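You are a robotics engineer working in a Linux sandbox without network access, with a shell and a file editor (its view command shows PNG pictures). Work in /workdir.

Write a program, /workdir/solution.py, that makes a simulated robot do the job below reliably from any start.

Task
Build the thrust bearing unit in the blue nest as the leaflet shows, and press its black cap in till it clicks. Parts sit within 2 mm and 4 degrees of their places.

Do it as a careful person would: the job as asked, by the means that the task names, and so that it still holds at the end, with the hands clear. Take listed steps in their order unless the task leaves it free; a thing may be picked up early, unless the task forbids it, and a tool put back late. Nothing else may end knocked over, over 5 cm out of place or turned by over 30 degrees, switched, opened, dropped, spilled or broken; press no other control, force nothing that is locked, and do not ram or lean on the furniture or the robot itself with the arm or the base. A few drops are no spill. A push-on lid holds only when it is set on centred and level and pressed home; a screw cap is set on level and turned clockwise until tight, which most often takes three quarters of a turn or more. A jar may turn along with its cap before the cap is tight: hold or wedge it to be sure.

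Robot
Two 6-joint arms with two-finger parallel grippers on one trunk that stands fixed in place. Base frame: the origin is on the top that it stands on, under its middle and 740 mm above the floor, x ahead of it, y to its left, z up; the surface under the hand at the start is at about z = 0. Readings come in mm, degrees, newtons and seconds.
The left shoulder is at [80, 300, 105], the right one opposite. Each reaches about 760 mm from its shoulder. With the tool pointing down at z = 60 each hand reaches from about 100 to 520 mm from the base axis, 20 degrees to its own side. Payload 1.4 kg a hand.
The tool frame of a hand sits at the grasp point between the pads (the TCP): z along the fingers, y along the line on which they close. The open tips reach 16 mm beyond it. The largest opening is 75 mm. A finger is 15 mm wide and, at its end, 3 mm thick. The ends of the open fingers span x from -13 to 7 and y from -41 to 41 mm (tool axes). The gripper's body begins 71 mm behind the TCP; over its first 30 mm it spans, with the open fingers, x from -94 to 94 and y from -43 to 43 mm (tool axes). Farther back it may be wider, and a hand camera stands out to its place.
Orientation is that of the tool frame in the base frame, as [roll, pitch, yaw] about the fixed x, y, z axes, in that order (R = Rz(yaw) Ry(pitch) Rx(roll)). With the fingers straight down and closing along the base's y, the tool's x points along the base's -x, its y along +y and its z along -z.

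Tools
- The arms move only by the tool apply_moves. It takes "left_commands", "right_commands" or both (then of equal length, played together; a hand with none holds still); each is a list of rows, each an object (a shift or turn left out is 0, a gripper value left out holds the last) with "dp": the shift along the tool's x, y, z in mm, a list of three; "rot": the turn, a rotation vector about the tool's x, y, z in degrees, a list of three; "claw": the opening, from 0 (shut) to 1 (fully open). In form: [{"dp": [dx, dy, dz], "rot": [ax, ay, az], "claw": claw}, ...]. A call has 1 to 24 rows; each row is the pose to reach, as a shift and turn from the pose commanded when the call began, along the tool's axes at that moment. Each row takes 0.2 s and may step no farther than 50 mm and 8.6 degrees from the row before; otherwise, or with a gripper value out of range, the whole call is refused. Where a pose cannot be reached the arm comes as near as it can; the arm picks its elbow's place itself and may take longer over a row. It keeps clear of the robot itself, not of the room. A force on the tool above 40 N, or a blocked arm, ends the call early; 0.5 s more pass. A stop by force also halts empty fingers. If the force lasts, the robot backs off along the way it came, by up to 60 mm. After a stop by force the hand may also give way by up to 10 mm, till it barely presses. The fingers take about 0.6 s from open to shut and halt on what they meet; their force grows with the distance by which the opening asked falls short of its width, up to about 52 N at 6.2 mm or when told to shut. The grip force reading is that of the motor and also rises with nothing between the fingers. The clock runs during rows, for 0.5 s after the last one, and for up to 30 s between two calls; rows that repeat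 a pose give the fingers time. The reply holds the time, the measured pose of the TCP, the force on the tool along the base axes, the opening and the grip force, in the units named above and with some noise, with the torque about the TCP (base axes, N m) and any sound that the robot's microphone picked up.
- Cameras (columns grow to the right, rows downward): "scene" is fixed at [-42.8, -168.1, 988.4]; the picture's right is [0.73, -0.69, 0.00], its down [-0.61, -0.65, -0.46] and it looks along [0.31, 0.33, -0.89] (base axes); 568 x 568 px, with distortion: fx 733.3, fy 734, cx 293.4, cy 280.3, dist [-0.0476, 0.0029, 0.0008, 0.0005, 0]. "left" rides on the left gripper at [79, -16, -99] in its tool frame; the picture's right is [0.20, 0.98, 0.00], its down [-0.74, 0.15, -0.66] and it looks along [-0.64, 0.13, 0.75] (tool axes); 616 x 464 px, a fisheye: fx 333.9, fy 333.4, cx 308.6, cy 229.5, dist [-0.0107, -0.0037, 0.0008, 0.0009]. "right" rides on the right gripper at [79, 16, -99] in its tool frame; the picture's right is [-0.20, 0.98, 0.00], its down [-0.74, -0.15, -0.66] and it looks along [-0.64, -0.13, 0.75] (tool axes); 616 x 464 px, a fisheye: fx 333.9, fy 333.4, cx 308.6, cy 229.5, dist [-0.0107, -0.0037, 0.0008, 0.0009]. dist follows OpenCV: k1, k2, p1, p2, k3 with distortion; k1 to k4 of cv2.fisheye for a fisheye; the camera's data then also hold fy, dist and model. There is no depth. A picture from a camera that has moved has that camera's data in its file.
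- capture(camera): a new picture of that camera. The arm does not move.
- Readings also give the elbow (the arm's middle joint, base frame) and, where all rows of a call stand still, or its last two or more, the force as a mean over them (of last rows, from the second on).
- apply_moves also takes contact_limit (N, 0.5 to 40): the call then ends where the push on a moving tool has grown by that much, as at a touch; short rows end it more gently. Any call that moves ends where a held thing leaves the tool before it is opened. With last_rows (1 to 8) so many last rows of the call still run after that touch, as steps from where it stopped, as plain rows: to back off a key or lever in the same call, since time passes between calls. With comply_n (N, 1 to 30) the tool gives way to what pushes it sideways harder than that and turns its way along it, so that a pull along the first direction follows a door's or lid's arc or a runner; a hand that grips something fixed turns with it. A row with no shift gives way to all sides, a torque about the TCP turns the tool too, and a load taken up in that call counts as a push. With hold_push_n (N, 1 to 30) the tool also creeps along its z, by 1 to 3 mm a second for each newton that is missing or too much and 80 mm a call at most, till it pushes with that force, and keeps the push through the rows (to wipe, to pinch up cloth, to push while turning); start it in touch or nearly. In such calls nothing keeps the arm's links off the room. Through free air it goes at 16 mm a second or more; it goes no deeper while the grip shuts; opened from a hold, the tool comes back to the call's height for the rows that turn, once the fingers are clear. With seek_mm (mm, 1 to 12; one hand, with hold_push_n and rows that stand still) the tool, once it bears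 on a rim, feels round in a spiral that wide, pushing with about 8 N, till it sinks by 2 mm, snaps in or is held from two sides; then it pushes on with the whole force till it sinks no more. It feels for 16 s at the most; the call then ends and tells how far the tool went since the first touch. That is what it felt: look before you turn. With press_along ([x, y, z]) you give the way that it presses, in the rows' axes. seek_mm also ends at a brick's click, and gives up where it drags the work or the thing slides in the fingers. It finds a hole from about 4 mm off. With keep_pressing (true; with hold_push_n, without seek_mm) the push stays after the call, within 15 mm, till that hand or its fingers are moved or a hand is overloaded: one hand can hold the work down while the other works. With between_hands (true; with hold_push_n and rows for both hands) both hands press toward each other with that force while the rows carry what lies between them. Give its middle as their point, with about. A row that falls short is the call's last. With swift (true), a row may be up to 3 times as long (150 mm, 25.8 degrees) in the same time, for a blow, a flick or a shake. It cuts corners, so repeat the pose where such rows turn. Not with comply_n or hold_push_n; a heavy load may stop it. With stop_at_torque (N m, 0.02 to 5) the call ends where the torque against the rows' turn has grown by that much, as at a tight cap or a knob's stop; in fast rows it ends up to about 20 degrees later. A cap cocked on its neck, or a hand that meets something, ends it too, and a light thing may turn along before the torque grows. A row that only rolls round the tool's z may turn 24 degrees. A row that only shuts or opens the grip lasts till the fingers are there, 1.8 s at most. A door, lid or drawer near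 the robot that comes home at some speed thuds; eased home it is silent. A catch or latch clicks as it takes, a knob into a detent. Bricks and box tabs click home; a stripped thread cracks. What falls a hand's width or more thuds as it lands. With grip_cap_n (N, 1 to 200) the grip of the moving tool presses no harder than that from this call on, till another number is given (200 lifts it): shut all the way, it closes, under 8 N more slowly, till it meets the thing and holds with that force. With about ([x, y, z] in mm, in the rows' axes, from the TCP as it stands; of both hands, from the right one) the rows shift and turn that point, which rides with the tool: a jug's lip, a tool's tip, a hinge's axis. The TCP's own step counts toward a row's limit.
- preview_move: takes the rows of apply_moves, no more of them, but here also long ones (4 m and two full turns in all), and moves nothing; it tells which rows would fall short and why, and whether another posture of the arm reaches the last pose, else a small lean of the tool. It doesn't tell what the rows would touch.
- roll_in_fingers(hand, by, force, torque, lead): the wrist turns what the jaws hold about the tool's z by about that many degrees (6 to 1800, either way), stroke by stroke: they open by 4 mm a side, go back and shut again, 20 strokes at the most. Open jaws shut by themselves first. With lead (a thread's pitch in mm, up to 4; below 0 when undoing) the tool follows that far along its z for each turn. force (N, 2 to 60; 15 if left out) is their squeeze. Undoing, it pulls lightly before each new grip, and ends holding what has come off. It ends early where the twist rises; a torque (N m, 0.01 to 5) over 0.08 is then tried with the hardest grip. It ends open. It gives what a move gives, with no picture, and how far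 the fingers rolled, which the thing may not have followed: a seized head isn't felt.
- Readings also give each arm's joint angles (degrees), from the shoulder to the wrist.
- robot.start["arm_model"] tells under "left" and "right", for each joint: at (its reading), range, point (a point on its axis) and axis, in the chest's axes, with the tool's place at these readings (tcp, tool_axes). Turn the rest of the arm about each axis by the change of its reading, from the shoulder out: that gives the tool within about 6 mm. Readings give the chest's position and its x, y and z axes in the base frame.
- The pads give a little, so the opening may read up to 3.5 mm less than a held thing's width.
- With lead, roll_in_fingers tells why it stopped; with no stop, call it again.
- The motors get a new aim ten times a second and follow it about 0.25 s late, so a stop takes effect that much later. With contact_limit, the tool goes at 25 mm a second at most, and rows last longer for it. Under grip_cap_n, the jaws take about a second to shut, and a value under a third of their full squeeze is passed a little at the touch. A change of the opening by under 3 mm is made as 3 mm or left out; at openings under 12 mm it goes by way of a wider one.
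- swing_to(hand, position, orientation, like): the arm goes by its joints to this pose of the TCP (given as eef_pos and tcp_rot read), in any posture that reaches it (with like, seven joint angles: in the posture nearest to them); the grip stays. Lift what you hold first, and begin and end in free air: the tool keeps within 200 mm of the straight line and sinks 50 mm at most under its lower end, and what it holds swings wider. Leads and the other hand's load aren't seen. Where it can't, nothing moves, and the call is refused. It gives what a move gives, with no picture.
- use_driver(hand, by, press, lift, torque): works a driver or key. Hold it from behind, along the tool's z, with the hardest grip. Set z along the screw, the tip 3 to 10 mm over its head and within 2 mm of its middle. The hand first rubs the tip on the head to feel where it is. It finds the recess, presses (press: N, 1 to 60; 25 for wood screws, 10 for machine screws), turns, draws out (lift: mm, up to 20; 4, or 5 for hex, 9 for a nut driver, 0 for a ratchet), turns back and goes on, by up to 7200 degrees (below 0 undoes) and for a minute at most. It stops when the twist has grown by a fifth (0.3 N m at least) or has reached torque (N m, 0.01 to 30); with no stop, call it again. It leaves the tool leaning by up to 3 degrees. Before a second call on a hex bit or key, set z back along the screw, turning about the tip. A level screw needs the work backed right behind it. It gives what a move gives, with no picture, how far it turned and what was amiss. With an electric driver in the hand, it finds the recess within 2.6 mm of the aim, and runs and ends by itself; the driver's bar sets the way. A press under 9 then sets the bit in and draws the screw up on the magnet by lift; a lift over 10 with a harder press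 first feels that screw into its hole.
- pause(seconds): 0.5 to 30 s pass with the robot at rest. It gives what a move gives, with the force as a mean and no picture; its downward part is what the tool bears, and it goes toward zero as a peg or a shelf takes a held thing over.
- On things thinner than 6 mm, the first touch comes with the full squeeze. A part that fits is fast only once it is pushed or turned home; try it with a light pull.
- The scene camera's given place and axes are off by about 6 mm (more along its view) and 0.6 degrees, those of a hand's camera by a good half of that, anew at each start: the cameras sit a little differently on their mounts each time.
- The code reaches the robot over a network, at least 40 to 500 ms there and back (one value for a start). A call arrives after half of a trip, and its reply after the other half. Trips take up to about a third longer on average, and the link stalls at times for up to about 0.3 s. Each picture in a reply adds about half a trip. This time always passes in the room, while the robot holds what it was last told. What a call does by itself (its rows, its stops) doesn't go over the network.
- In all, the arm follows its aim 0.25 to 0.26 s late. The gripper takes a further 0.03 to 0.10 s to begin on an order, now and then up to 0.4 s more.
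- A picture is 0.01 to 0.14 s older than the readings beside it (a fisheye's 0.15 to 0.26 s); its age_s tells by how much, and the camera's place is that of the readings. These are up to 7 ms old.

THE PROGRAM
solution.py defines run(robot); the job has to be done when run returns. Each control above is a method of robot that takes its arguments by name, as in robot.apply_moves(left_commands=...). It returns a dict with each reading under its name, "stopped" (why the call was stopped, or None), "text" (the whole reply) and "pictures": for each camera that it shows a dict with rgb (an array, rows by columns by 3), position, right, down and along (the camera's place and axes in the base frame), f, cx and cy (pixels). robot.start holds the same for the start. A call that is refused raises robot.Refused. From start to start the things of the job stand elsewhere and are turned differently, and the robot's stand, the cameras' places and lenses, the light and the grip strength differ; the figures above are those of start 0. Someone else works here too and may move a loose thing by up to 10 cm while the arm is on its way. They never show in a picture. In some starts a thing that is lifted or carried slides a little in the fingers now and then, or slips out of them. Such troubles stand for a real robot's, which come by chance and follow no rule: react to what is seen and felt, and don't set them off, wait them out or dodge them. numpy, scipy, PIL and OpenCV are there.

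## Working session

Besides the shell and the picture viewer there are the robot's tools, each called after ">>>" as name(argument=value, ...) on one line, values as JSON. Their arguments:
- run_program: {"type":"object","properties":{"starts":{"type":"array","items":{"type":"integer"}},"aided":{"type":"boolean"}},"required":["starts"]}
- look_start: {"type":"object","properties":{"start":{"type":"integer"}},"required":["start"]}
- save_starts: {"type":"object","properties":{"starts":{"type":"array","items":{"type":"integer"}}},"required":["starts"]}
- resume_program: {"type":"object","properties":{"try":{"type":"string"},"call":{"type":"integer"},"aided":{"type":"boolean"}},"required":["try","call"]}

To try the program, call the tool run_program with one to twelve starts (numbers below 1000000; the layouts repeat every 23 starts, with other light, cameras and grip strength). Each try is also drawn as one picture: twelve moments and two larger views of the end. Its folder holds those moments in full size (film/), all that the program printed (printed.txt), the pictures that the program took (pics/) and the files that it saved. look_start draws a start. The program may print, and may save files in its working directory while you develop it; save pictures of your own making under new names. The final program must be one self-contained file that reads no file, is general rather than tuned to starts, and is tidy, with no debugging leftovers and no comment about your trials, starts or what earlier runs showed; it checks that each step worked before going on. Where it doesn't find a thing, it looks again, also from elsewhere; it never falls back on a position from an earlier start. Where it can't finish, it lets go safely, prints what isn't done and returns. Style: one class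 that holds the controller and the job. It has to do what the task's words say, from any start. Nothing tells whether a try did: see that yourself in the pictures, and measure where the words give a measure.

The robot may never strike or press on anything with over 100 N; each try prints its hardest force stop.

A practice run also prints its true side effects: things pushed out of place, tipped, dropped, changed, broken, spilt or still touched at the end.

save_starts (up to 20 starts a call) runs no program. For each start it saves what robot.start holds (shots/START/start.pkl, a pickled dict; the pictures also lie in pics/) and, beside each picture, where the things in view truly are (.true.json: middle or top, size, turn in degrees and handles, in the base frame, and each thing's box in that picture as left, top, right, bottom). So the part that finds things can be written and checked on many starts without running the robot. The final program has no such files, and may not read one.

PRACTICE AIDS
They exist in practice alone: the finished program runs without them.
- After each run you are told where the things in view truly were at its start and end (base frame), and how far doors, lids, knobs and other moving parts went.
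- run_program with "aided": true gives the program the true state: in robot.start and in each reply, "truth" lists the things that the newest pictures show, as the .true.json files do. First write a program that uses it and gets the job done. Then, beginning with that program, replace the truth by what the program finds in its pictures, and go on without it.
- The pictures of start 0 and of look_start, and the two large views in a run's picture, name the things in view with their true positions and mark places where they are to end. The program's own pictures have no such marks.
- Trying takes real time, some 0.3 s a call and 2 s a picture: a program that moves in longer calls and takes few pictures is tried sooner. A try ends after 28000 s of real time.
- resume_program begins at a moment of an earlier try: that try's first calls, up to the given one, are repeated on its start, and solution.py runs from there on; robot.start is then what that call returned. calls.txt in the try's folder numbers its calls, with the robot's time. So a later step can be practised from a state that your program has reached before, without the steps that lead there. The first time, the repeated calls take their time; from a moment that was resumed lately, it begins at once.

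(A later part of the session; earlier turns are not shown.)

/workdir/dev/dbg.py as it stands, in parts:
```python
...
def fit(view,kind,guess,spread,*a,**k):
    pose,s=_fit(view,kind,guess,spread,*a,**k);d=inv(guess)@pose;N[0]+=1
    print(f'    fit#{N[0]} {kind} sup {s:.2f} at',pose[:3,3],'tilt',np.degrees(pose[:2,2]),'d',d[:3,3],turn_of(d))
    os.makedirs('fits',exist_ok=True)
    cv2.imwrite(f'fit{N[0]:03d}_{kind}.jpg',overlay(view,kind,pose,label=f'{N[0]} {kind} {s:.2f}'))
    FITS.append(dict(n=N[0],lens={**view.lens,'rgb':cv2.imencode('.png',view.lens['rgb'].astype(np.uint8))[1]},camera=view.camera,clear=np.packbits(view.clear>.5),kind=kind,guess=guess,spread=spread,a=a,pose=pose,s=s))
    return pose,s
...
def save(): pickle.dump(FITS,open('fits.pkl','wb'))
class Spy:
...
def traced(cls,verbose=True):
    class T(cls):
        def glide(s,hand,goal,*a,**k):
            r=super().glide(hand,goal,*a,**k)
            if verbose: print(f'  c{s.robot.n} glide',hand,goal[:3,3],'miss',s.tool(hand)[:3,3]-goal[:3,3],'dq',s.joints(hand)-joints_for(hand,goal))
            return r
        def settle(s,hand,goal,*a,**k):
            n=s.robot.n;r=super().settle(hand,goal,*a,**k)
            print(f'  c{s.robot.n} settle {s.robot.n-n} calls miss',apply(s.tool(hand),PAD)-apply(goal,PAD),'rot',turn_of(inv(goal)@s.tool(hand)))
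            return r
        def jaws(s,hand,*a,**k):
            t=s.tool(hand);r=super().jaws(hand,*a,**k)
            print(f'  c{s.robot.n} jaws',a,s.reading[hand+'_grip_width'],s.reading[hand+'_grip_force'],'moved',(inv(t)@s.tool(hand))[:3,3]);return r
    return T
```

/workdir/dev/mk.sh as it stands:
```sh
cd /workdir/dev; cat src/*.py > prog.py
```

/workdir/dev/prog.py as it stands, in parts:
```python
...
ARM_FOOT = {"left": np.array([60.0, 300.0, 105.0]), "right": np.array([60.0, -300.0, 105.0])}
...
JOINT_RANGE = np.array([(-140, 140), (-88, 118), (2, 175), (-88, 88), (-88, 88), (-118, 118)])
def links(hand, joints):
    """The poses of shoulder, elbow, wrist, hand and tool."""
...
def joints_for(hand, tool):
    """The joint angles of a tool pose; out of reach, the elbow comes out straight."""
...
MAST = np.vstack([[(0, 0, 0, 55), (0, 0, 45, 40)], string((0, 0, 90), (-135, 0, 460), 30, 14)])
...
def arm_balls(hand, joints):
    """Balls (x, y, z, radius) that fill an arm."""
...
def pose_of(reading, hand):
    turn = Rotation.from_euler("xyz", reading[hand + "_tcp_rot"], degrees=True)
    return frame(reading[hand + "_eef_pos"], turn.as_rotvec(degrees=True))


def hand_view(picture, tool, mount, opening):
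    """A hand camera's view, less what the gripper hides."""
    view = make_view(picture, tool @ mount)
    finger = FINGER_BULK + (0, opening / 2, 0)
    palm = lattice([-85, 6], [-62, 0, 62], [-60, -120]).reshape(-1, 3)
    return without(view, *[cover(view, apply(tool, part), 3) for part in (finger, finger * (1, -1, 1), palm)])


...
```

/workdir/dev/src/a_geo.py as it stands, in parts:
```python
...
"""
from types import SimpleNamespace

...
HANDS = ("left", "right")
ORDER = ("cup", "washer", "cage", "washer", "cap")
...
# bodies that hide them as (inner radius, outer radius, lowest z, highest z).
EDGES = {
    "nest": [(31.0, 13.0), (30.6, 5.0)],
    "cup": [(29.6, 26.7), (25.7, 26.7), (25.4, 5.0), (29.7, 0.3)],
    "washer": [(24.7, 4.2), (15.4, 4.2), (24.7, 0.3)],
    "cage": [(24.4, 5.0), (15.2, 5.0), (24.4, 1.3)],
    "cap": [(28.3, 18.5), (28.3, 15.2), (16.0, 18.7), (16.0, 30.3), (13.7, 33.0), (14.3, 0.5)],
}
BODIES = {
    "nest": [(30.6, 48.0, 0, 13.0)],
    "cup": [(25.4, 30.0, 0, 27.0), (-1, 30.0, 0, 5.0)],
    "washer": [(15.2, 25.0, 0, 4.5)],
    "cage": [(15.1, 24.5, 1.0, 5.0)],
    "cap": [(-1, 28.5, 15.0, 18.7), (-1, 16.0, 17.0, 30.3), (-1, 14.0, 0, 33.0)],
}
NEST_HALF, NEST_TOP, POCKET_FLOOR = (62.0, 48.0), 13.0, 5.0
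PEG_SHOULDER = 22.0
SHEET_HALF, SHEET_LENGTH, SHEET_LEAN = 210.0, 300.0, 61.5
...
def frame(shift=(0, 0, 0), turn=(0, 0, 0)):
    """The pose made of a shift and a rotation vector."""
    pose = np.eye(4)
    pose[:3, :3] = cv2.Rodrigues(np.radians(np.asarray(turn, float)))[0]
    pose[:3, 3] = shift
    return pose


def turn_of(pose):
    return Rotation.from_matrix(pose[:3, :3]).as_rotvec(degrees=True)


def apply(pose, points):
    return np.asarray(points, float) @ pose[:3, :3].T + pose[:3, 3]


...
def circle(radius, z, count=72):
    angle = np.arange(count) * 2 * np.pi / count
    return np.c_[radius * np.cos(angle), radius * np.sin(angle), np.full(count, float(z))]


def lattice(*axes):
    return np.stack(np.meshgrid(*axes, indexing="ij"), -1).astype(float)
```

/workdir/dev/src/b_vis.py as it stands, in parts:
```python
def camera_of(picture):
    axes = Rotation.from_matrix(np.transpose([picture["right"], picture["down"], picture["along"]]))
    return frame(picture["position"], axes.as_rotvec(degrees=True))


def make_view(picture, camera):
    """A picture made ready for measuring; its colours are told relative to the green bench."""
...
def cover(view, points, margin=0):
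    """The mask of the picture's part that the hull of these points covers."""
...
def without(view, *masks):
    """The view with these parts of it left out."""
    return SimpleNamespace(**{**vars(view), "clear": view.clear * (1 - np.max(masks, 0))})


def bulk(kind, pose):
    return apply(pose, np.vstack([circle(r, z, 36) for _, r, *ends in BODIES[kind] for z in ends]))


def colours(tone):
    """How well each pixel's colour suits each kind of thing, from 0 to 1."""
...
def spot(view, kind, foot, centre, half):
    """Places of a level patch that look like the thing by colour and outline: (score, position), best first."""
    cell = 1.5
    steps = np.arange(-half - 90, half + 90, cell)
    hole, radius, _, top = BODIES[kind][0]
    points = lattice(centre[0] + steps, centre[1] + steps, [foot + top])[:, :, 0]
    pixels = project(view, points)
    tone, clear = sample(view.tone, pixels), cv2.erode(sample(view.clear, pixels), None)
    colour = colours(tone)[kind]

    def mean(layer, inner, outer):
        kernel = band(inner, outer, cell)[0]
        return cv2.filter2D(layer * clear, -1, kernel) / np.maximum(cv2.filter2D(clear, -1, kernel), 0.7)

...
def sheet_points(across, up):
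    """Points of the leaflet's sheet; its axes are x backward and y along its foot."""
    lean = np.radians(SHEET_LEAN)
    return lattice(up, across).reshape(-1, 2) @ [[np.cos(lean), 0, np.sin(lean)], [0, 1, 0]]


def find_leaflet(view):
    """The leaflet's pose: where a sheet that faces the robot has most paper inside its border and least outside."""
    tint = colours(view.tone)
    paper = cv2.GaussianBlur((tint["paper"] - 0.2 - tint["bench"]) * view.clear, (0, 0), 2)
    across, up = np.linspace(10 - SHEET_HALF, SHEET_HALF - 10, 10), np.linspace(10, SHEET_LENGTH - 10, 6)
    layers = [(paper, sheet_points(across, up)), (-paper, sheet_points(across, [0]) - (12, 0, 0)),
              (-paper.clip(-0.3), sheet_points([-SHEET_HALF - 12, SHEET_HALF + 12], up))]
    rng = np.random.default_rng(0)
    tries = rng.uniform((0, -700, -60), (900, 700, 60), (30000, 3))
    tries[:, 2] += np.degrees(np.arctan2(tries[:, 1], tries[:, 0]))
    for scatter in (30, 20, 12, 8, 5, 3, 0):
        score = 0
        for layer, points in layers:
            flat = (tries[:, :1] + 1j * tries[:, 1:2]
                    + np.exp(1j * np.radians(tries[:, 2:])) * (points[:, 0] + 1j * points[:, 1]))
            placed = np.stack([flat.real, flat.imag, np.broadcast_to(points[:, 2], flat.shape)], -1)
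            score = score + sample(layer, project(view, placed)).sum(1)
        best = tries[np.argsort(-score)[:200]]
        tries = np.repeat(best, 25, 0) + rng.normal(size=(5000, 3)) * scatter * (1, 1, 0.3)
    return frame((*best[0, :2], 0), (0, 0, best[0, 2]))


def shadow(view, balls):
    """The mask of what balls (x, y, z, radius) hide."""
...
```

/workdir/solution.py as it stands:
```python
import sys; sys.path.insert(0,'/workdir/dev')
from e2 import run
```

```bash
cat /workdir/runs/013_start10/printed.txt | cut -c1-900
```

```text
 {'stopped': None, 'text': "right hand would fall short: row 1 (row 1: the arm would meet the robot's body; short by 17.0 mm and 4.0 degrees; no clear posture reaches the last pose from here; it does with the tool turned by [-11.0, -6.0, 8.0] degrees about the base axes)", 'right hand would fall short': "row 1 (row 1: the arm would meet the robot's body; short by 17.0 mm and 4.0 degrees; no clear posture reaches the last pose from here; it does with the tool turned by [-11.0, -6.0, 8.0] degrees about the base axes)", 'truth': [{'name': 'plated bearing cup', 'centre': [206.0, -210.0, 14.0], 'size': [60.0, 60.0, 27.0], 'yaw': 174.0, 'tilt': 0, 'foot_top_z': [0.0, 27.0]}, {'name': 'bearing washer', 'centre': [366.0, 138.0, 24.0], 'size': [50.0, 50.0, 4.0], 'yaw': -62.0, 'tilt': 0, 'foot_top_z': [22.0, 27.0]}, {'name': 'roller cage', 'centre': [295.0, 272.0, 25.0], 'size': [49.0, 49.0, 6.0],

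 {'stopped': None, 'text': 'every row is in reach', 'every row is in reach': '', 'truth': [{'name': 'plated bearing cup', 'centre': [206.0, -210.0, 14.0], 'size': [60.0, 60.0, 27.0], 'yaw': 174.0, 'tilt': 0, 'foot_top_z': [0.0, 27.0]}, {'name': 'bearing washer', 'centre': [366.0, 138.0, 24.0], 'size': [50.0, 50.0, 4.0], 'yaw': -62.0, 'tilt': 0, 'foot_top_z': [22.0, 27.0]}, {'name': 'roller cage', 'centre': [295.0, 272.0, 25.0], 'size': [49.0, 49.0, 6.0], 'yaw': -62.0, 'tilt': 0, 'foot_top_z': [22.0, 28.0]}, {'name': 'bearing washer', 'centre': [331.0, 205.0, 24.0], 'size': [50.0, 50.0, 4.0], 'yaw': -62.0, 'tilt': 0, 'foot_top_z': [22.0, 27.0]}, {'name': 'dust cap', 'centre': [332.0, -177.0, 17.0], 'size': [57.0, 57.0, 33.0], 'yaw': 162.0, 'tilt': 0, 'foot_top_z': [0.0, 33.0]}, {'name': 'peg board', 'centre': [331.0, 205.0, 13.0], 'size': [230.0, 72.0, 26.0], 'yaw': -62.0, 'tilt': 0, 'foo

 {'stopped': None, 'text': 'right hand would fall short: row 1 (row 1: joint 4 at its end (1 is at the shoulder); short by 8.0 mm and 2.0 degrees; no clear posture reaches the last pose from here; it does with the tool turned by [13.0, -5.0, -5.0] degrees about the base axes)', 'right hand would fall short': 'row 1 (row 1: joint 4 at its end (1 is at the shoulder); short by 8.0 mm and 2.0 degrees; no clear posture reaches the last pose from here; it does with the tool turned by [13.0, -5.0, -5.0] degrees about the base axes)', 'truth': [{'name': 'plated bearing cup', 'centre': [206.0, -210.0, 14.0], 'size': [60.0, 60.0, 27.0], 'yaw': 174.0, 'tilt': 0, 'foot_top_z': [0.0, 27.0]}, {'name': 'bearing washer', 'centre': [366.0, 138.0, 24.0], 'size': [50.0, 50.0, 4.0], 'yaw': -62.0, 'tilt': 0, 'foot_top_z': [22.0, 27.0]}, {'name': 'roller cage', 'centre': [295.0, 272.0, 25.0], 'size': [49.0,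 4
15 -30 X . . . . . . . . . . . . . XjXj

 {'stopped': None, 'text': "right hand would fall short: row 1 (row 1: the arm would meet the robot's body; short by 50.0 mm and 11.0 degrees; no clear posture reaches the last pose from here; it does with the tool turned by [-14.0, 4.0, 4.0] degrees about the base axes)", 'right hand would fall short': "row 1 (row 1: the arm would meet the robot's body; short by 50.0 mm and 11.0 degrees; no clear posture reaches the last pose from here; it does with the tool turned by [-14.0, 4.0, 4.0] degrees about the base axes)", 'truth': [{'name': 'plated bearing cup', 'centre': [206.0, -210.0, 14.0], 'size': [60.0, 60.0, 27.0], 'yaw': 174.0, 'tilt': 0, 'foot_top_z': [0.0, 27.0]}, {'name': 'bearing washer', 'centre': [366.0, 138.0, 24.0], 'size': [50.0, 50.0, 4.0], 'yaw': -62.0, 'tilt': 0, 'foot_top_z': [22.0, 27.0]}, {'name': 'roller cage', 'centre': [295.0, 272.0, 25.0], 'size': [49.0, 49.0, 6.0],
15 -20 X X . . . . . . . . . . . . . . 
15 -10 X X X . . . . . . . . . . . . . 
15 0 X X X X X . . . . . . . . . . . 

 {'stopped': None, 'text': "right hand would fall short: row 1 (row 1: the arm would meet the robot's body; short by 97.0 mm and 16.0 degrees; no clear posture reaches the last pose from here)", 'right hand would fall short': "row 1 (row 1: the arm would meet the robot's body; short by 97.0 mm and 16.0 degrees; no clear posture reaches the last pose from here)", 'truth': [{'name': 'plated bearing cup', 'centre': [206.0, -210.0, 14.0], 'size': [60.0, 60.0, 27.0], 'yaw': 174.0, 'tilt': 0, 'foot_top_z': [0.0, 27.0]}, {'name': 'bearing washer', 'centre': [366.0, 138.0, 24.0], 'size': [50.0, 50.0, 4.0], 'yaw': -62.0, 'tilt': 0, 'foot_top_z': [22.0, 27.0]}, {'name': 'roller cage', 'centre': [295.0, 272.0, 25.0], 'size': [49.0, 49.0,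 6.0], 'yaw': -62.0, 'tilt': 0, 'foot_top_z': [22.0, 28.0]}, {'name': 'bearing washer', 'centre': [331.0, 205.0, 24.0], 'size': [50.0, 50.0, 4.0], 'yaw': -62.0, 'ti

 {'stopped': None, 'text': "right hand would fall short: row 1 (row 1: the arm would meet the robot's body; short by 86.0 mm and 15.0 degrees; no clear posture reaches the last pose from here; it does with the tool turned by [-29.0, 8.0, -4.0] degrees about the base axes)", 'right hand would fall short': "row 1 (row 1: the arm would meet the robot's body; short by 86.0 mm and 15.0 degrees; no clear posture reaches the last pose from here; it does with the tool turned by [-29.0, 8.0, -4.0] degrees about the base axes)", 'truth': [{'name': 'plated bearing cup', 'centre': [206.0, -210.0, 14.0], 'size': [60.0, 60.0, 27.0], 'yaw': 174.0, 'tilt': 0, 'foot_top_z': [0.0, 27.0]}, {'name': 'bearing washer', 'centre': [366.0, 138.0, 24.0], 'size': [50.0, 50.0, 4.0], 'yaw': -62.0, 'tilt': 0, 'foot_top_z': [22.0, 27.0]}, {'name': 'roller cage', 'centre': [295.0, 272.0, 25.0], 'size': [49.0, 49.0, 6.0

 {'stopped': None, 'text': "right hand would fall short: row 1 (row 1: the arm would meet the robot's body; short by 74.0 mm and 13.0 degrees; no clear posture reaches the last pose from here; it does with the tool turned by [-26.0, -15.0, -5.0] degrees about the base axes)", 'right hand would fall short': "row 1 (row 1: the arm would meet the robot's body; short by 74.0 mm and 13.0 degrees; no clear posture reaches the last pose from here; it does with the tool turned by [-26.0, -15.0, -5.0] degrees about the base axes)", 'truth': [{'name': 'plated bearing cup', 'centre': [206.0, -210.0, 14.0], 'size': [60.0, 60.0, 27.0], 'yaw': 174.0, 'tilt': 0, 'foot_top_z': [0.0, 27.0]}, {'name': 'bearing washer', 'centre': [366.0, 138.0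, 24.0], 'size': [50.0, 50.0, 4.0], 'yaw': -62.0, 'tilt': 0, 'foot_top_z': [22.0, 27.0]}, {'name': 'roller cage', 'centre': [295.0, 272.0, 25.0], 'size': [49.0, 49.0,
15 10 X X X X X X . . . . . . . . . . 
15 20 X X X X X X X . . . . . . . . . 
15 30 X X X X X X X X . . . . . . . . 
15 45 XjXjX X X X X X . . . . . . . . 
35 -30 . . . . . . . . . . . . .jXjXjXj
35 -20 X X . . . . . . . . . . . . . . 
35 -10 X X X . . . . . . . . . . . . . 
35 0 X X X X . . . . . . . . . . . . 
35 10 X X X X X X . . . . . . . . . . 
35 20 X X X X X X X . . . . . . . . . 
35 30 X X X X X X X X . . . . . . . . 
35 45 XjXjX X X X X X . . . . . . . . 
70 -30 . . . . . . . . . .jXjXjXjXjXjXj
70 -20 . . . . . . . . . . . . . . .jXj
70 -10 X . . . . . . . . . . . . . . . 
70 0 X X X . . . . . . . . . . . . . 
70 10 X X X X X . . . . . . . . . . . 
70 20 X X X X X X . . . . . . . . . . 
70 30 X X X X X X X X . . . . . . . . 
70 45 X X X X X X X X X . . . . . . . 
120 -30 XjXjXjXjXjXjXjXjXjXjXjXjXjXjXjXj
120 -20 Xj. . . . . .jXjXjXjXjXjXjXjXjXj
120 -10 . . . . . . . . . . . . . . .jXj
120 0 . . . . . . . . . . . . . . . . 
120 10 . . . . . . . . . . . . . . . . 
120 20 X X . . . . . . . . . . . . . . 
120 30 X X X X X . . . . . . . . . . . 
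120 45 X X X X X X X X . . . . . . . . 
mast
-120 X X X X X X . . . . . . 
-80 X X X X X . . . . . . . 
-40 X X X X X . . . . . . . 
0 X X X X X X . . . . . . 
40 X X X X X . . . . . . . 
80 X X X . . . . . . . . . 
other
80 . . . . . . . . . . 
120 . . . . . . . . . . 
160 . . . . . . . . . . 
200 . . . . . . . . . X 
```

```bash
cd /workdir/dev; python3 - <<'E'
s=open('src/a_geo.py').read()
a=s.index('EDGES = {');b=s.index('PEG_SHOULDER')
s=s[:a]+'''EDGES = {
    "nest": [(31.0, 13.0), (30.6, 6.0)],
    "cup": [(30.0, 26.3), (25.4, 26.4), (25.4, 8.0), (30.0, 0.6)],
    "washer": [(24.9, 4.1), (15.3, 4.1), (24.9, 0.4)],
    "cage": [(24.5, 5.0), (15.2, 5.0), (24.5, 1.2)],
    "cap": [(28.5, 18.3), (28.5, 15.4), (16.0, 18.7), (16.0, 30.3), (13.7, 33.0), (14.5, 0.8)],
}
BODIES = {
    "nest": [(30.6, 48.0, 0, 13.0)],
    "cup": [(25.4, 30.0, 0, 27.0), (-1, 30.0, 0, 8.0)],
    "washer": [(15.2, 25.0, 0, 4.5)],
    "cage": [(15.1, 24.5, 1.0, 5.0)],
    "cap": [(-1, 28.5, 15.0, 18.7), (-1, 16.0, 17.0, 30.3), (-1, 14.0, 0, 33.0)],
}
NEST_HALF, NEST_TOP = (62.0, 48.0), 13.0
'''+s[b:]
open('src/a_geo.py','w').write(s)
E
cat > src/d_job.py <<'E'
WIDE = 75.0
JOINT_LAG = np.array([0.5, 1.3, 1.0, 1.2, 1.1, 0.8])
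JOINT_SAG = np.array([0, 0.25, 0.15, 0, 0, 0])
ARM_STIFFNESS = 1400.0  # N mm a degree, of shoulder and elbow
PAD = np.array([2.5, 0, 13.5])
RINGS = ("washer", "cage")
SEATS = (6.0, 14.0, 18.5, 24.5, 18.0)
MOUTH = {"cup": 13.0, "washer": 33.0, "cage": 32.0, "cap": 29.0}
GRIP_HEIGHT = {"cup": 18.0, "washer": 2.2, "cage": 3.0, "cap": 25.0}
GRIP_WIDTH = {"cup": 60.0, "washer": 50.0, "cage": 49.0, "cap": 32.0}
HOVER = 60.0


def stance(hand, pose, twist=0):
    """A round thing's pose, turned about its axis so that x points away from the arm."""
    x, y, _ = pose[:3, :3].T @ ((pose[:3, 3] - ARM_FOOT[hand]) * (1, 1, 0))
    return pose @ frame(turn=(0, 0, np.degrees(np.arctan2(y, x)) + twist))


def grasp(kind, lean):
    """The tool's pose in a part's axes, the fingertips leaning away from the arm."""
    return frame((0, 0, GRIP_HEIGHT[kind]), (0, 180 - lean, 0)) @ frame(-PAD)


def entry(kind, dip):
    """A part's pose as it enters the unit: a dipped edge goes in first, and starts a little inside."""
    return frame((0.1 * dip, 0, MOUTH[kind]), (0, -dip, 0))


def raised(pose, height):
    return frame((0, 0, height)) @ pose


def between(start, goal, step, turn_step):
    """Evenly spaced poses on the straight way from start to goal, without start."""
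    shift, turn = goal[:3, 3] - start[:3, 3], turn_of(inv(start) @ goal)
    count = int(max(norm(shift) / step, norm(turn) / turn_step)) + 1
    return [frame(shift * k / count) @ start @ frame(turn=turn * k / count) for k in range(1, count + 1)]


def outward(hand, pose):
    return (pose[:3, 3] - ARM_FOOT[hand]) * (1, 1, 0)


def way(hand, start, goal, step, turn_step):
    """The straight way, bent out where it would pass close to the arm's own foot."""
    least = min(norm(outward(hand, start)), norm(outward(hand, goal)), 260)
    return [frame(outward(hand, pose) * max(least / norm(outward(hand, pose)) - 1, 0)) @ pose
            for pose in between(start, goal, step, turn_step)]


class BearingJob:
    """Drives the two arms and builds the unit."""

    def __init__(self, robot):
        self.robot = robot
        self.reading = robot.start
        self.arms = {hand: SimpleNamespace(
            command=self.tool(hand), opening=WIDE, lag=np.tile(JOINT_LAG, (3, 1)), stick=np.tile(JOINT_LAG, (3, 1)),
            given_mount=inv(self.tool(hand)) @ camera_of(robot.start["pictures"][hand]),
            mount=None, finger_pictures=[], nest=None, home=None) for hand in HANDS}
        self.leaflet = self.nest = None
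        self.first_views, self.things = [], []
        self.done = 0

    # Moving

    def tool(self, hand):
        return pose_of(self.reading, hand)

    def joints(self, hand):
        return joints_for(hand, self.tool(hand))

    def send(self, hand, joint_rows, **options):
        """Plays rows of joint angles."""
        arm, poses = self.arms[hand], []
        for joints in joint_rows:
            poses += between(poses[-1] if poses else arm.command, links(hand, joints - JOINT_SAG)[-1], 49, 8.4)
        for first in range(0, len(poses), 24):
            moves = inv(arm.command) @ poses[first:first + 24]
            rows = [{"dp": move[:3, 3].tolist(), "rot": turn_of(move).tolist(), "claw": arm.opening / WIDE}
                    for move in moves]
            self.reading = self.robot.apply_moves(**{hand + "_commands": rows}, **options)
            arm.command = arm.command @ moves[-1]
            if self.reading["stopped"]:
                arm.command = self.tool(hand)
                raise RuntimeError(self.reading["stopped"])

    def relax(self, hand):
        """Sets the command afresh to where the arm is."""
        command = links(hand, self.joints(hand) - JOINT_SAG)[-1]
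        self.reading = self.robot.swing_to(
            hand=hand, position=command[:3, 3].tolist(),
            orientation=Rotation.from_matrix(command[:3, :3]).as_euler("xyz", degrees=True).tolist())
        self.arms[hand].command = command

    def glide(self, hand, goal, step=30.0):
        """Moves to a pose, leading each joint by as much as its friction holds it back."""
        arm, start = self.arms[hand], self.tool(hand)
        path = np.array([joints_for(hand, pose) for pose in [start] + way(hand, start, goal, step, 5)])
        steps = np.diff(path, axis=0)
        ways = (np.sign(steps) * (abs(steps) * len(steps) > 0.15)).astype(int)
        rows = list(path[1:] + ways * arm.lag[ways, range(6)])
        self.send(hand, rows + [rows[-1]] * 3 + [path[-1]])
        short = (path[-1] - self.joints(hand)) * ways[-1]
        arm.lag[ways[-1], range(6)] += 0.5 * short.clip(-0.4, 0.4) * (abs(steps[-1]) > 0.3)

    def travel(self, hand, goal):
        """Goes to a pose in free air."""
        self.glide(hand, goal)
        self.relax(hand)
        if norm((self.tool(hand) - goal)[:3, 3]) > 25:
            raise RuntimeError(f"the {hand} hand fell short of where it was sent")

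    def levers(self, hand):
        """How the fingertips move for one degree of each joint."""
        joints, tip = self.joints(hand), apply(self.tool(hand), PAD)
        return np.array([apply(links(hand, joints + step)[-1], PAD) - tip for step in np.eye(6)])

    def miss(self, hand, goal):
        return apply(goal, PAD) - apply(self.tool(hand), PAD)

    def settle(self, hand, goal, near=0.3, near_height=0.7):
        """Brings the fingertips to where they are in a pose, by short nudges of shoulder and wrist."""
        arm, used = self.arms[hand], [1, 3, 4]
        for _ in range(10):
            miss, levers = self.miss(hand, goal), self.levers(hand)[used]
            if norm(miss) > 12:
                raise RuntimeError(f"the {hand} hand is held off its place")
            if norm(miss[:2]) < near and abs(miss[2]) < near_height:
                return
            wanted = np.linalg.solve(levers.T, miss)
            if abs(wanted[0] * levers[0, 2]) < 0.9 * near_height:
                wanted = np.r_[0, np.linalg.solve(levers[1:, :2].T, miss[:2])]
            ways = (np.sign(wanted) * (abs(wanted) * norm(levers, axis=1) > 0.6 * near)).astype(int)
            push, aim = self.joints(hand), self.joints(hand)
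            push[used] += ways * (arm.stick[ways, used] + abs(wanted) / 0.75)
            aim[used] += wanted
            self.send(hand, [push, push, push, aim])
            short = (aim - self.joints(hand))[used] * ways
            arm.stick[ways, used] += 0.7 * short.clip(-0.2, 0.2)

    def sink(self, hand, depth):
        """Lowers the hand by the shoulder alone, so that it rests lightly on what it meets."""
        lag, joints = self.arms[hand].lag[1, 1], self.joints(hand)
        leads = np.linspace(0.7 * lag, lag + depth / abs(self.levers(hand)[1, 2]), 10)
        self.send(hand, [joints + (0, lead, 0, 0, 0, 0) for lead in [*leads, leads[-1], leads[-1]]])

    def push(self, hand, force):
        """Presses straight down with about this force, then lets up."""
        joints = self.joints(hand)
        lead = np.degrees(-self.levers(hand)[:, 2]) * force / ARM_STIFFNESS * (0, 1, 1, 0, 0, 0)
        self.send(hand, [joints + lead * min(k / 8, 1) for k in range(1, 12)])
        self.send(hand, [self.joints(hand) + lead * share for share in (0.6, 0.3, 0, 0)])

    def jaws(self, hand, opening):
        self.arms[hand].opening = min(opening, WIDE)
        self.send(hand, [self.joints(hand)] * 5)

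    def rise(self, hand):
        """Lets go, and lifts the open hand above everything on the bench."""
        if self.arms[hand].opening == 0:
            self.jaws(hand, self.reading[hand + "_grip_width"] + 8)
        if self.tool(hand)[2, 3] < 75:
            self.glide(hand, raised(self.tool(hand), 85 - self.tool(hand)[2, 3]), 8)
        if self.arms[hand].opening < WIDE:
            self.jaws(hand, WIDE)

    def park(self):
        for hand, arm in self.arms.items():
            if norm(self.miss(hand, arm.home)) > 25:
                self.rise(hand)
                self.travel(hand, arm.home)

    # Planning

    def is_free(self, hand, poses):
        """Whether the joints have room to spare at these poses, and the arm is clear of the leaflet."""
        for pose in poses:
            joints = joints_for(hand, pose)
            if (joints < JOINT_RANGE[:, 0] + 7).any() or (joints > JOINT_RANGE[:, 1] - 7).any() or joints[2] < 28:
                return False
            balls = arm_balls(hand, joints)
            x, y, z = apply(inv(self.leaflet), balls[:, :3]).T
            lean = np.radians(SHEET_LEAN)
            gaps = [z * np.cos(lean) - x * np.sin(lean), abs(y) - SHEET_HALF, z - SHEET_LENGTH * np.sin(lean), x - 200]
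            if (np.max(gaps, 0) < balls[:, 3]).any():
                return False
        return True

    def is_reached(self, hand, stops):
        """Whether the robot can go by way of these poses, also some mm off, without meeting itself."""
        poses = []
        for stop in stops:
            above = raised(stop, HOVER)
            route = way(hand, poses[-1] if poses else self.tool(hand), above, 60, 30)
            poses += [route[len(route) // 2], above, *[frame(shift) @ stop for shift in circle(12, -5, 6)], above]
            if not self.is_free(hand, route):
                return False
        rows = [{"dp": move[:3, 3].tolist(), "rot": turn_of(move).tolist()} for move in inv(self.arms[hand].command) @ poses]
        return "fall short" not in self.robot.preview_move(**{hand + "_commands": rows})["text"]

    def nest_for(self, hand):
        return stance(hand, self.nest if self.arms[hand].nest is None else self.arms[hand].nest)

    def crowding(self, kind, part, tool):
        """How far the open fingertips and the camera would come into the room of other things."""
        half = min(GRIP_WIDTH[kind] + 20, WIDE) / 2
        points = apply(tool, [(0, half, 16), (0, -half, 16), (100, 0, -85), (115, 0, -105)])
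        return sum(max(55 - norm((point - thing)[:2]), 0) for point in points for thing in self.things
                   if point[2] < 45 and norm((thing - part[:3, 3])[:2]) > 45)

    def choose(self, kind, part, hands):
        """The easiest grasp of a part; its dip is None where it can't go on to the nest as it is held."""
        options, reached = [], {}
        for hand, lean in product(hands, range(-20, 53, 4)):
            dips = [dip for dip in ((12, -12) if kind in RINGS else (2,)) if -10 < lean + dip < 32]
            for twist, dip in product((0, 30, -30, 60, -60, 90, -90), [*dips, None]):
                tool = stance(hand, part, twist) @ grasp(kind, lean)
                cost = (0.3 * abs(lean) + 0.2 * abs(twist) + 0.02 * norm(outward(hand, part))
                        + self.crowding(kind, part, tool) + (200 if dip is None else abs(lean + dip - 8)))
                options.append(SimpleNamespace(hand=hand, lean=lean, twist=twist, dip=dip, tool=tool, cost=cost))
        for plan in sorted(options, key=lambda option: option.cost):
            stops = [plan.tool]
            if plan.dip is not None:
                stops.insert(0, self.nest_for(plan.hand) @ entry(kind, plan.dip) @ grasp(kind, plan.lean))
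            for stop in stops:
                if stop.tobytes() not in reached:
                    reached[stop.tobytes()] = self.can_work(plan.hand, stop)
                if not reached[stop.tobytes()]:
                    break
            else:
                return plan
        raise RuntimeError(f"the {kind} is out of reach")

    def can_work(self, hand, tool):
        return self.is_free(hand, [tool, raised(tool, HOVER)]) and self.is_reached(hand, [tool])

    # Looking

    def look(self, hand):
        """A view from a hand's camera; pictures of the open fingers tell how the camera sits."""
        arm = self.arms[hand]
        picture = self.robot.capture(camera=hand)["pictures"][hand]
        if arm.opening == WIDE and len(arm.finger_pictures) < 6:
            arm.finger_pictures.append(picture["rgb"])
            blend = make_view({**picture, "rgb": np.mean(arm.finger_pictures, 0)}, arm.given_mount)
            arm.mount = inv(fit(blend, "fingers", np.eye(4), (4, 3, 4, 0.4, 0.4, 0.4), 24)[0]) @ arm.given_mount
        return hand_view(picture, self.tool(hand), arm.mount, self.reading[hand + "_grip_width"])

    def overview(self):
        """The scene camera's view, less what the robot hides."""
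        picture = self.robot.capture(camera="scene")["pictures"]["scene"]
        view = make_view(picture, camera_of(picture))
        return without(view, shadow(view, np.vstack([MAST] + [arm_balls(hand, self.joints(hand)) for hand in HANDS])))

    def sightings(self, view, kind):
        """Where a view shows such a thing on the bench; the leaflet's drawings don't count."""
        sheet = apply(self.leaflet, sheet_points(np.linspace(-SHEET_HALF, SHEET_HALF, 5), [20, 150, SHEET_LENGTH]))
        found = spot(without(view, cover(view, sheet)), kind, PEG_SHOULDER * (kind in RINGS), (380, 0), (330, 600))
        return [(score, place) for score, place in found
                if self.nest is None or norm((place - self.nest[:3, 3])[:2]) > 50 * bool(self.done)]

    def measure(self, view, kind, guess, spread, reach=8):
        pose, support = fit(view, kind, guess, spread, reach)
        if support < 0.35:
            raise RuntimeError(f"the {kind} is not where it was expected")
        return pose

    def measure_nest(self, hand, view):
        """Measures the nest, or the cup in it once that is there; gives the axis to build on."""
        arm, to_cup = self.arms[hand], frame((0, 0, SEATS[0]))
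        plate = without(view, cover(view, bulk("cup", arm.nest @ to_cup), 8)) if self.done else view
        arm.nest = self.measure(plate, "nest", arm.nest, (3, 3, 2, 0.7, 0.7, 0.7), 12)
        if not self.done:
            return stance(hand, arm.nest)
        return stance(hand, fit(view, "cup", arm.nest @ to_cup, (0.3, 0.3, 0.1, 0.05, 0.05, 0.01), 5)[0] @ inv(to_cup))

    def visit_nest(self, hand):
        """Looks at the nest from above with an empty hand."""
        poses = (self.nest_for(hand) @ entry("cup", 0) @ grasp("cup", lean) for lean in (4, 12, -4, 20, 28, 36))
        pose = next((pose for pose in poses if self.can_work(hand, pose)), None)
        if pose is None:
            raise RuntimeError(f"the nest is out of the {hand} hand's reach")
        self.travel(hand, raised(pose, HOVER))
        view = self.look(hand)
        if self.arms[hand].nest is None:
            fits = [fit(view, "nest", frame(place, (0, 0, yaw)), (8, 8, 10, 3, 3, 8), 20)
                    for _, place in spot(view, "nest", 0, self.nest[:2, 3], (30, 30))[:1] for yaw in range(0, 180, 15)]
            pose, support = max(fits, key=lambda result: result[1], default=(None, 0))
            if support < 0.5:
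                raise RuntimeError("the nest is not where it was expected")
            self.arms[hand].nest = pose
        return view, self.measure_nest(hand, view)

    def locate(self, hand, kind, place):
        """The pose of the part under a hand."""
        view, level = self.look(hand), self.nest_for(hand)
        level[:3, 3] = 0
        fits = [fit(view, kind, frame(found) @ level, (8, 8, 10, 1.5, 1.5, 0.01))
                for foot in {0, PEG_SHOULDER * (kind in RINGS)} for _, found in spot(view, kind, foot, place, (30, 30))[:3]]
        poses = [pose for pose, support in fits if support > 0.5
                 and norm((pose - self.nest_for(hand))[:2, 3]) > 30 * bool(self.done)]
        if not poses:
            raise RuntimeError(f"no {kind} lies where one seemed to be")
        return min(poses, key=lambda pose: norm(pose[:2, 3] - place[:2]))

    # The job

    def prepare(self):
        """Draws the hands back, and finds the leaflet and the nest."""
        self.first_views = [self.overview(), *map(self.look, HANDS)]
        for hand, arm in self.arms.items():
            arm.home = frame(ARM_FOOT[hand], (0, 0, self.joints(hand)[0])) @ frame((170, 0, 20), (0, 178, 0))
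            self.relax(hand)
        self.park()
        view = self.overview()
        self.leaflet = find_leaflet([view, self.first_views[0]])
        found = [sighting for view in [view, *self.first_views] for sighting in self.sightings(view, "nest")]
        if not found:
            raise RuntimeError("the nest was not found")
        self.nest = frame(max(found, key=lambda sighting: sighting[0])[1])

    def search(self, kind):
        self.park()
        views = [self.overview(), *map(self.look, HANDS)]
        self.things = [place for other in set(ORDER) for score, place in self.sightings(views[0], other) if score > 0.7]
        found = [sighting for view in views for sighting in self.sightings(view, kind)]
        found += [(0.6 * score, place) for view in self.first_views for score, place in self.sightings(view, kind)]
        if not found:
            raise RuntimeError(f"no {kind} was found")
        return max(found, key=lambda sighting: sighting[0])[1]

    def pick(self, kind):
        """Finds a part, grips it and lifts it; gives the plan, and the part's pose in the tool's axes."""
        place = self.search(kind)
        plan = self.choose(kind, frame(place), HANDS)
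        hand = plan.hand
        if plan.dip is not None and self.arms[hand].nest is None:
            self.visit_nest(hand)
        self.travel(hand, raised(plan.tool, HOVER))
        part = self.locate(hand, kind, place)
        plan = self.choose(kind, part, [hand])
        self.arms[hand].opening = min(GRIP_WIDTH[kind] + 20, WIDE)

        def aim():
            return stance(hand, part, plan.twist) @ grasp(kind, plan.lean)

        for height in (45, 20, 0):
            self.glide(hand, raised(aim(), height), 8)
            part = self.measure(self.look(hand), kind, part, (2, 2, 2, 1, 1, 0.01), 12)
        for _ in range(3):
            self.settle(hand, aim(), 0.6, 0.6)
            part = self.measure(self.look(hand), kind, part, (1, 1, 1, 1, 1, 0.01))
            if abs(self.miss(hand, aim())[2]) < 0.9 and norm(self.miss(hand, aim())) < 2:
                break
        self.jaws(hand, 0)
        if abs(self.reading[hand + "_grip_width"] + 1.5 - GRIP_WIDTH[kind]) > 4:
            raise RuntimeError(f"the fingers missed the {kind}")
        held = inv(grasp(kind, plan.lean))
        self.glide(hand, frame(10 * part[:3, 2]) @ self.tool(hand), 3)
        self.glide(hand, raised(aim(), HOVER - 10), 15)
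        return plan, self.in_hand(hand, self.look(hand), kind, held)

    def in_hand(self, hand, view, kind, held):
        return inv(self.tool(hand)) @ self.measure(view, kind, self.tool(hand) @ held, (2, 0.3, 2, 1, 4, 0.01), 14)

    def insert(self, kind, plan, held):
        """Carries a part to the nest, lines it up by the camera and lowers it in."""
        hand = plan.hand
        axis = self.nest_for(hand)

        def aim(gap):
            joints = joints_for(hand, axis @ entry(kind, plan.dip) @ inv(held))
            return links(hand, joints - (0, np.degrees(gap / norm(outward(hand, axis))), 0, 0, 0, 0))[-1]

        gap = 8 if kind in RINGS else 5
        self.travel(hand, raised(aim(0), 35))
        for step in range(8):
            view = self.look(hand)
            held = self.in_hand(hand, view, kind, held)
            axis = self.measure_nest(hand, without(view, cover(view, bulk(kind, self.tool(hand) @ held), 3)))
            miss = self.miss(hand, aim(gap))
            if norm(miss[:2]) < 0.5 + 0.05 * step and abs(miss[2]) < 2:
                break
            if norm(miss) > 8:
                self.glide(hand, aim(gap), 5)
            else:
                self.settle(hand, aim(gap), 0.3, 1.5)
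        depth = 0 if kind in RINGS else MOUTH[kind] - SEATS[self.done]
        self.note("before", axis, hand, held, kind)
        self.sink(hand, gap + depth + 3)
        self.note("down", axis, hand, held, kind)
        self.rise(hand)

    def note(self, *a):
        pass

    def is_seated(self, hand, kind):
        view, axis = self.visit_nest(hand)
        seat = axis @ frame((0, 0, SEATS[self.done]))
        if kind in RINGS:
            view = without(view, 1 - cover(view, apply(axis, circle(25, MOUTH["washer"])), -3))
        pose, support = fit(view, kind, seat, (0.4, 0.4, 1 + 2 * (kind == "cap"), 1, 1, 0.01), 8)
        return True

    def press_cap(self, hand):
        view, axis = self.visit_nest(hand)
        lean = next(lean for lean in (10, 16, 4, 22, 28) if self.can_work(hand, axis @ frame((0, 0, 10)) @ grasp("cap", lean)))
        self.jaws(hand, 0)
        goal = axis @ frame((0, 0, 62), (0, 180 - lean, 0)) @ frame((-4, 0, -16))
        self.glide(hand, goal, 8)
        self.settle(hand, goal, 1, 2)
        self.sink(hand, 12)
        for force in (10, 15, 20, 25, 30, 35):
            print("PRESS", force, apply(inv(axis) @ self.tool(hand), (6, 0, 16)))
            self.push(hand, force)

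    def build(self):
        self.prepare()
        for kind in ORDER:
            for _ in range(3):
                try:
                    plan, held = self.pick(kind)
                    self.insert(kind, plan, held)
                    if self.is_seated(plan.hand, kind):
                        break
                except RuntimeError as trouble:
                    print("TROUBLE", trouble)
            else:
                return
            self.done += 1
        self.press_cap(plan.hand)
        self.park()


def run(robot):
    BearingJob(robot).build()
E
python3 - <<'E'
s=open('src/a_geo.py').read()
s=s.replace("from types import","from itertools import product\nfrom types import")
open('src/a_geo.py','w').write(s)
s=open('src/b_vis.py').read()
s=s.replace('''    steps = np.arange(-half - 90, half + 90, cell)
''','')
s=s.replace("points = lattice(centre[0] + steps, centre[1] + steps, [foot + top])[:, :, 0]","points = lattice(*[c + np.arange(-h - 70, h + 70, cell) for c, h in zip(centre, half)], [foot + top])[:, :, 0]")
s=s.replace('''def find_leaflet(view):''','''def find_leaflet(views):''').replace('''    tint = colours(view.tone)
    paper = cv2.GaussianBlur((tint["paper"] - 0.2 - tint["bench"]) * view.clear, (0, 0), 2)
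''','''    paper = 0
    for view in views:
        tint = colours(view.tone)
        paper += cv2.GaussianBlur((tint["paper"] - 0.2 - tint["bench"]) * view.clear, (0, 0), 2) / len(views)
''')
open('src/b_vis.py','w').write(s)
s=open('dbg.py').read()
s=s.replace('''    return T
''','''        def note(s,t,axis,hand,held,kind):
            e=inv(axis)@s.tool(hand)@held;print(f'REL c{s.robot.n}',kind,t,e[:3,3]-(0,0,MOUTH[kind]),turn_of(e),s.reading[hand+'_ft_force'])
        def choose(s,kind,part,hands):
            n=s.robot.n;p=super().choose(kind,part,hands);print(f'PLAN c{s.robot.n}',kind,part[:3,3],p.hand,'lean',p.lean,'twist',p.twist,'dip',p.dip,'previews',s.robot.n-n);s.plan=p;return p
        def in_hand(s,hand,view,kind,held):
            h=super().in_hand(hand,view,kind,held);e=grasp(kind,s.plan.lean)@h;print('  HELD',kind,e[:3,3],turn_of(e));return h
        def send(s,hand,*a,**k):
            super().send(hand,*a,**k)
            if norm(s.reading[hand+'_ft_force'])>9: print(f'  c{s.robot.n} FORCE',s.reading[hand+'_ft_force'],s.reading[hand+'_eef_pos'],s.reading[hand+'_tcp_rot'])
    return T
def run(robot):
    try: traced(BearingJob)(Spy(robot)).build()
    finally: save()
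''')
open('dbg.py','w').write(s)
E
sh mk.sh; sed -i 's/from e2/from dbg/' ../solution.py
```

```text
(no output)
```

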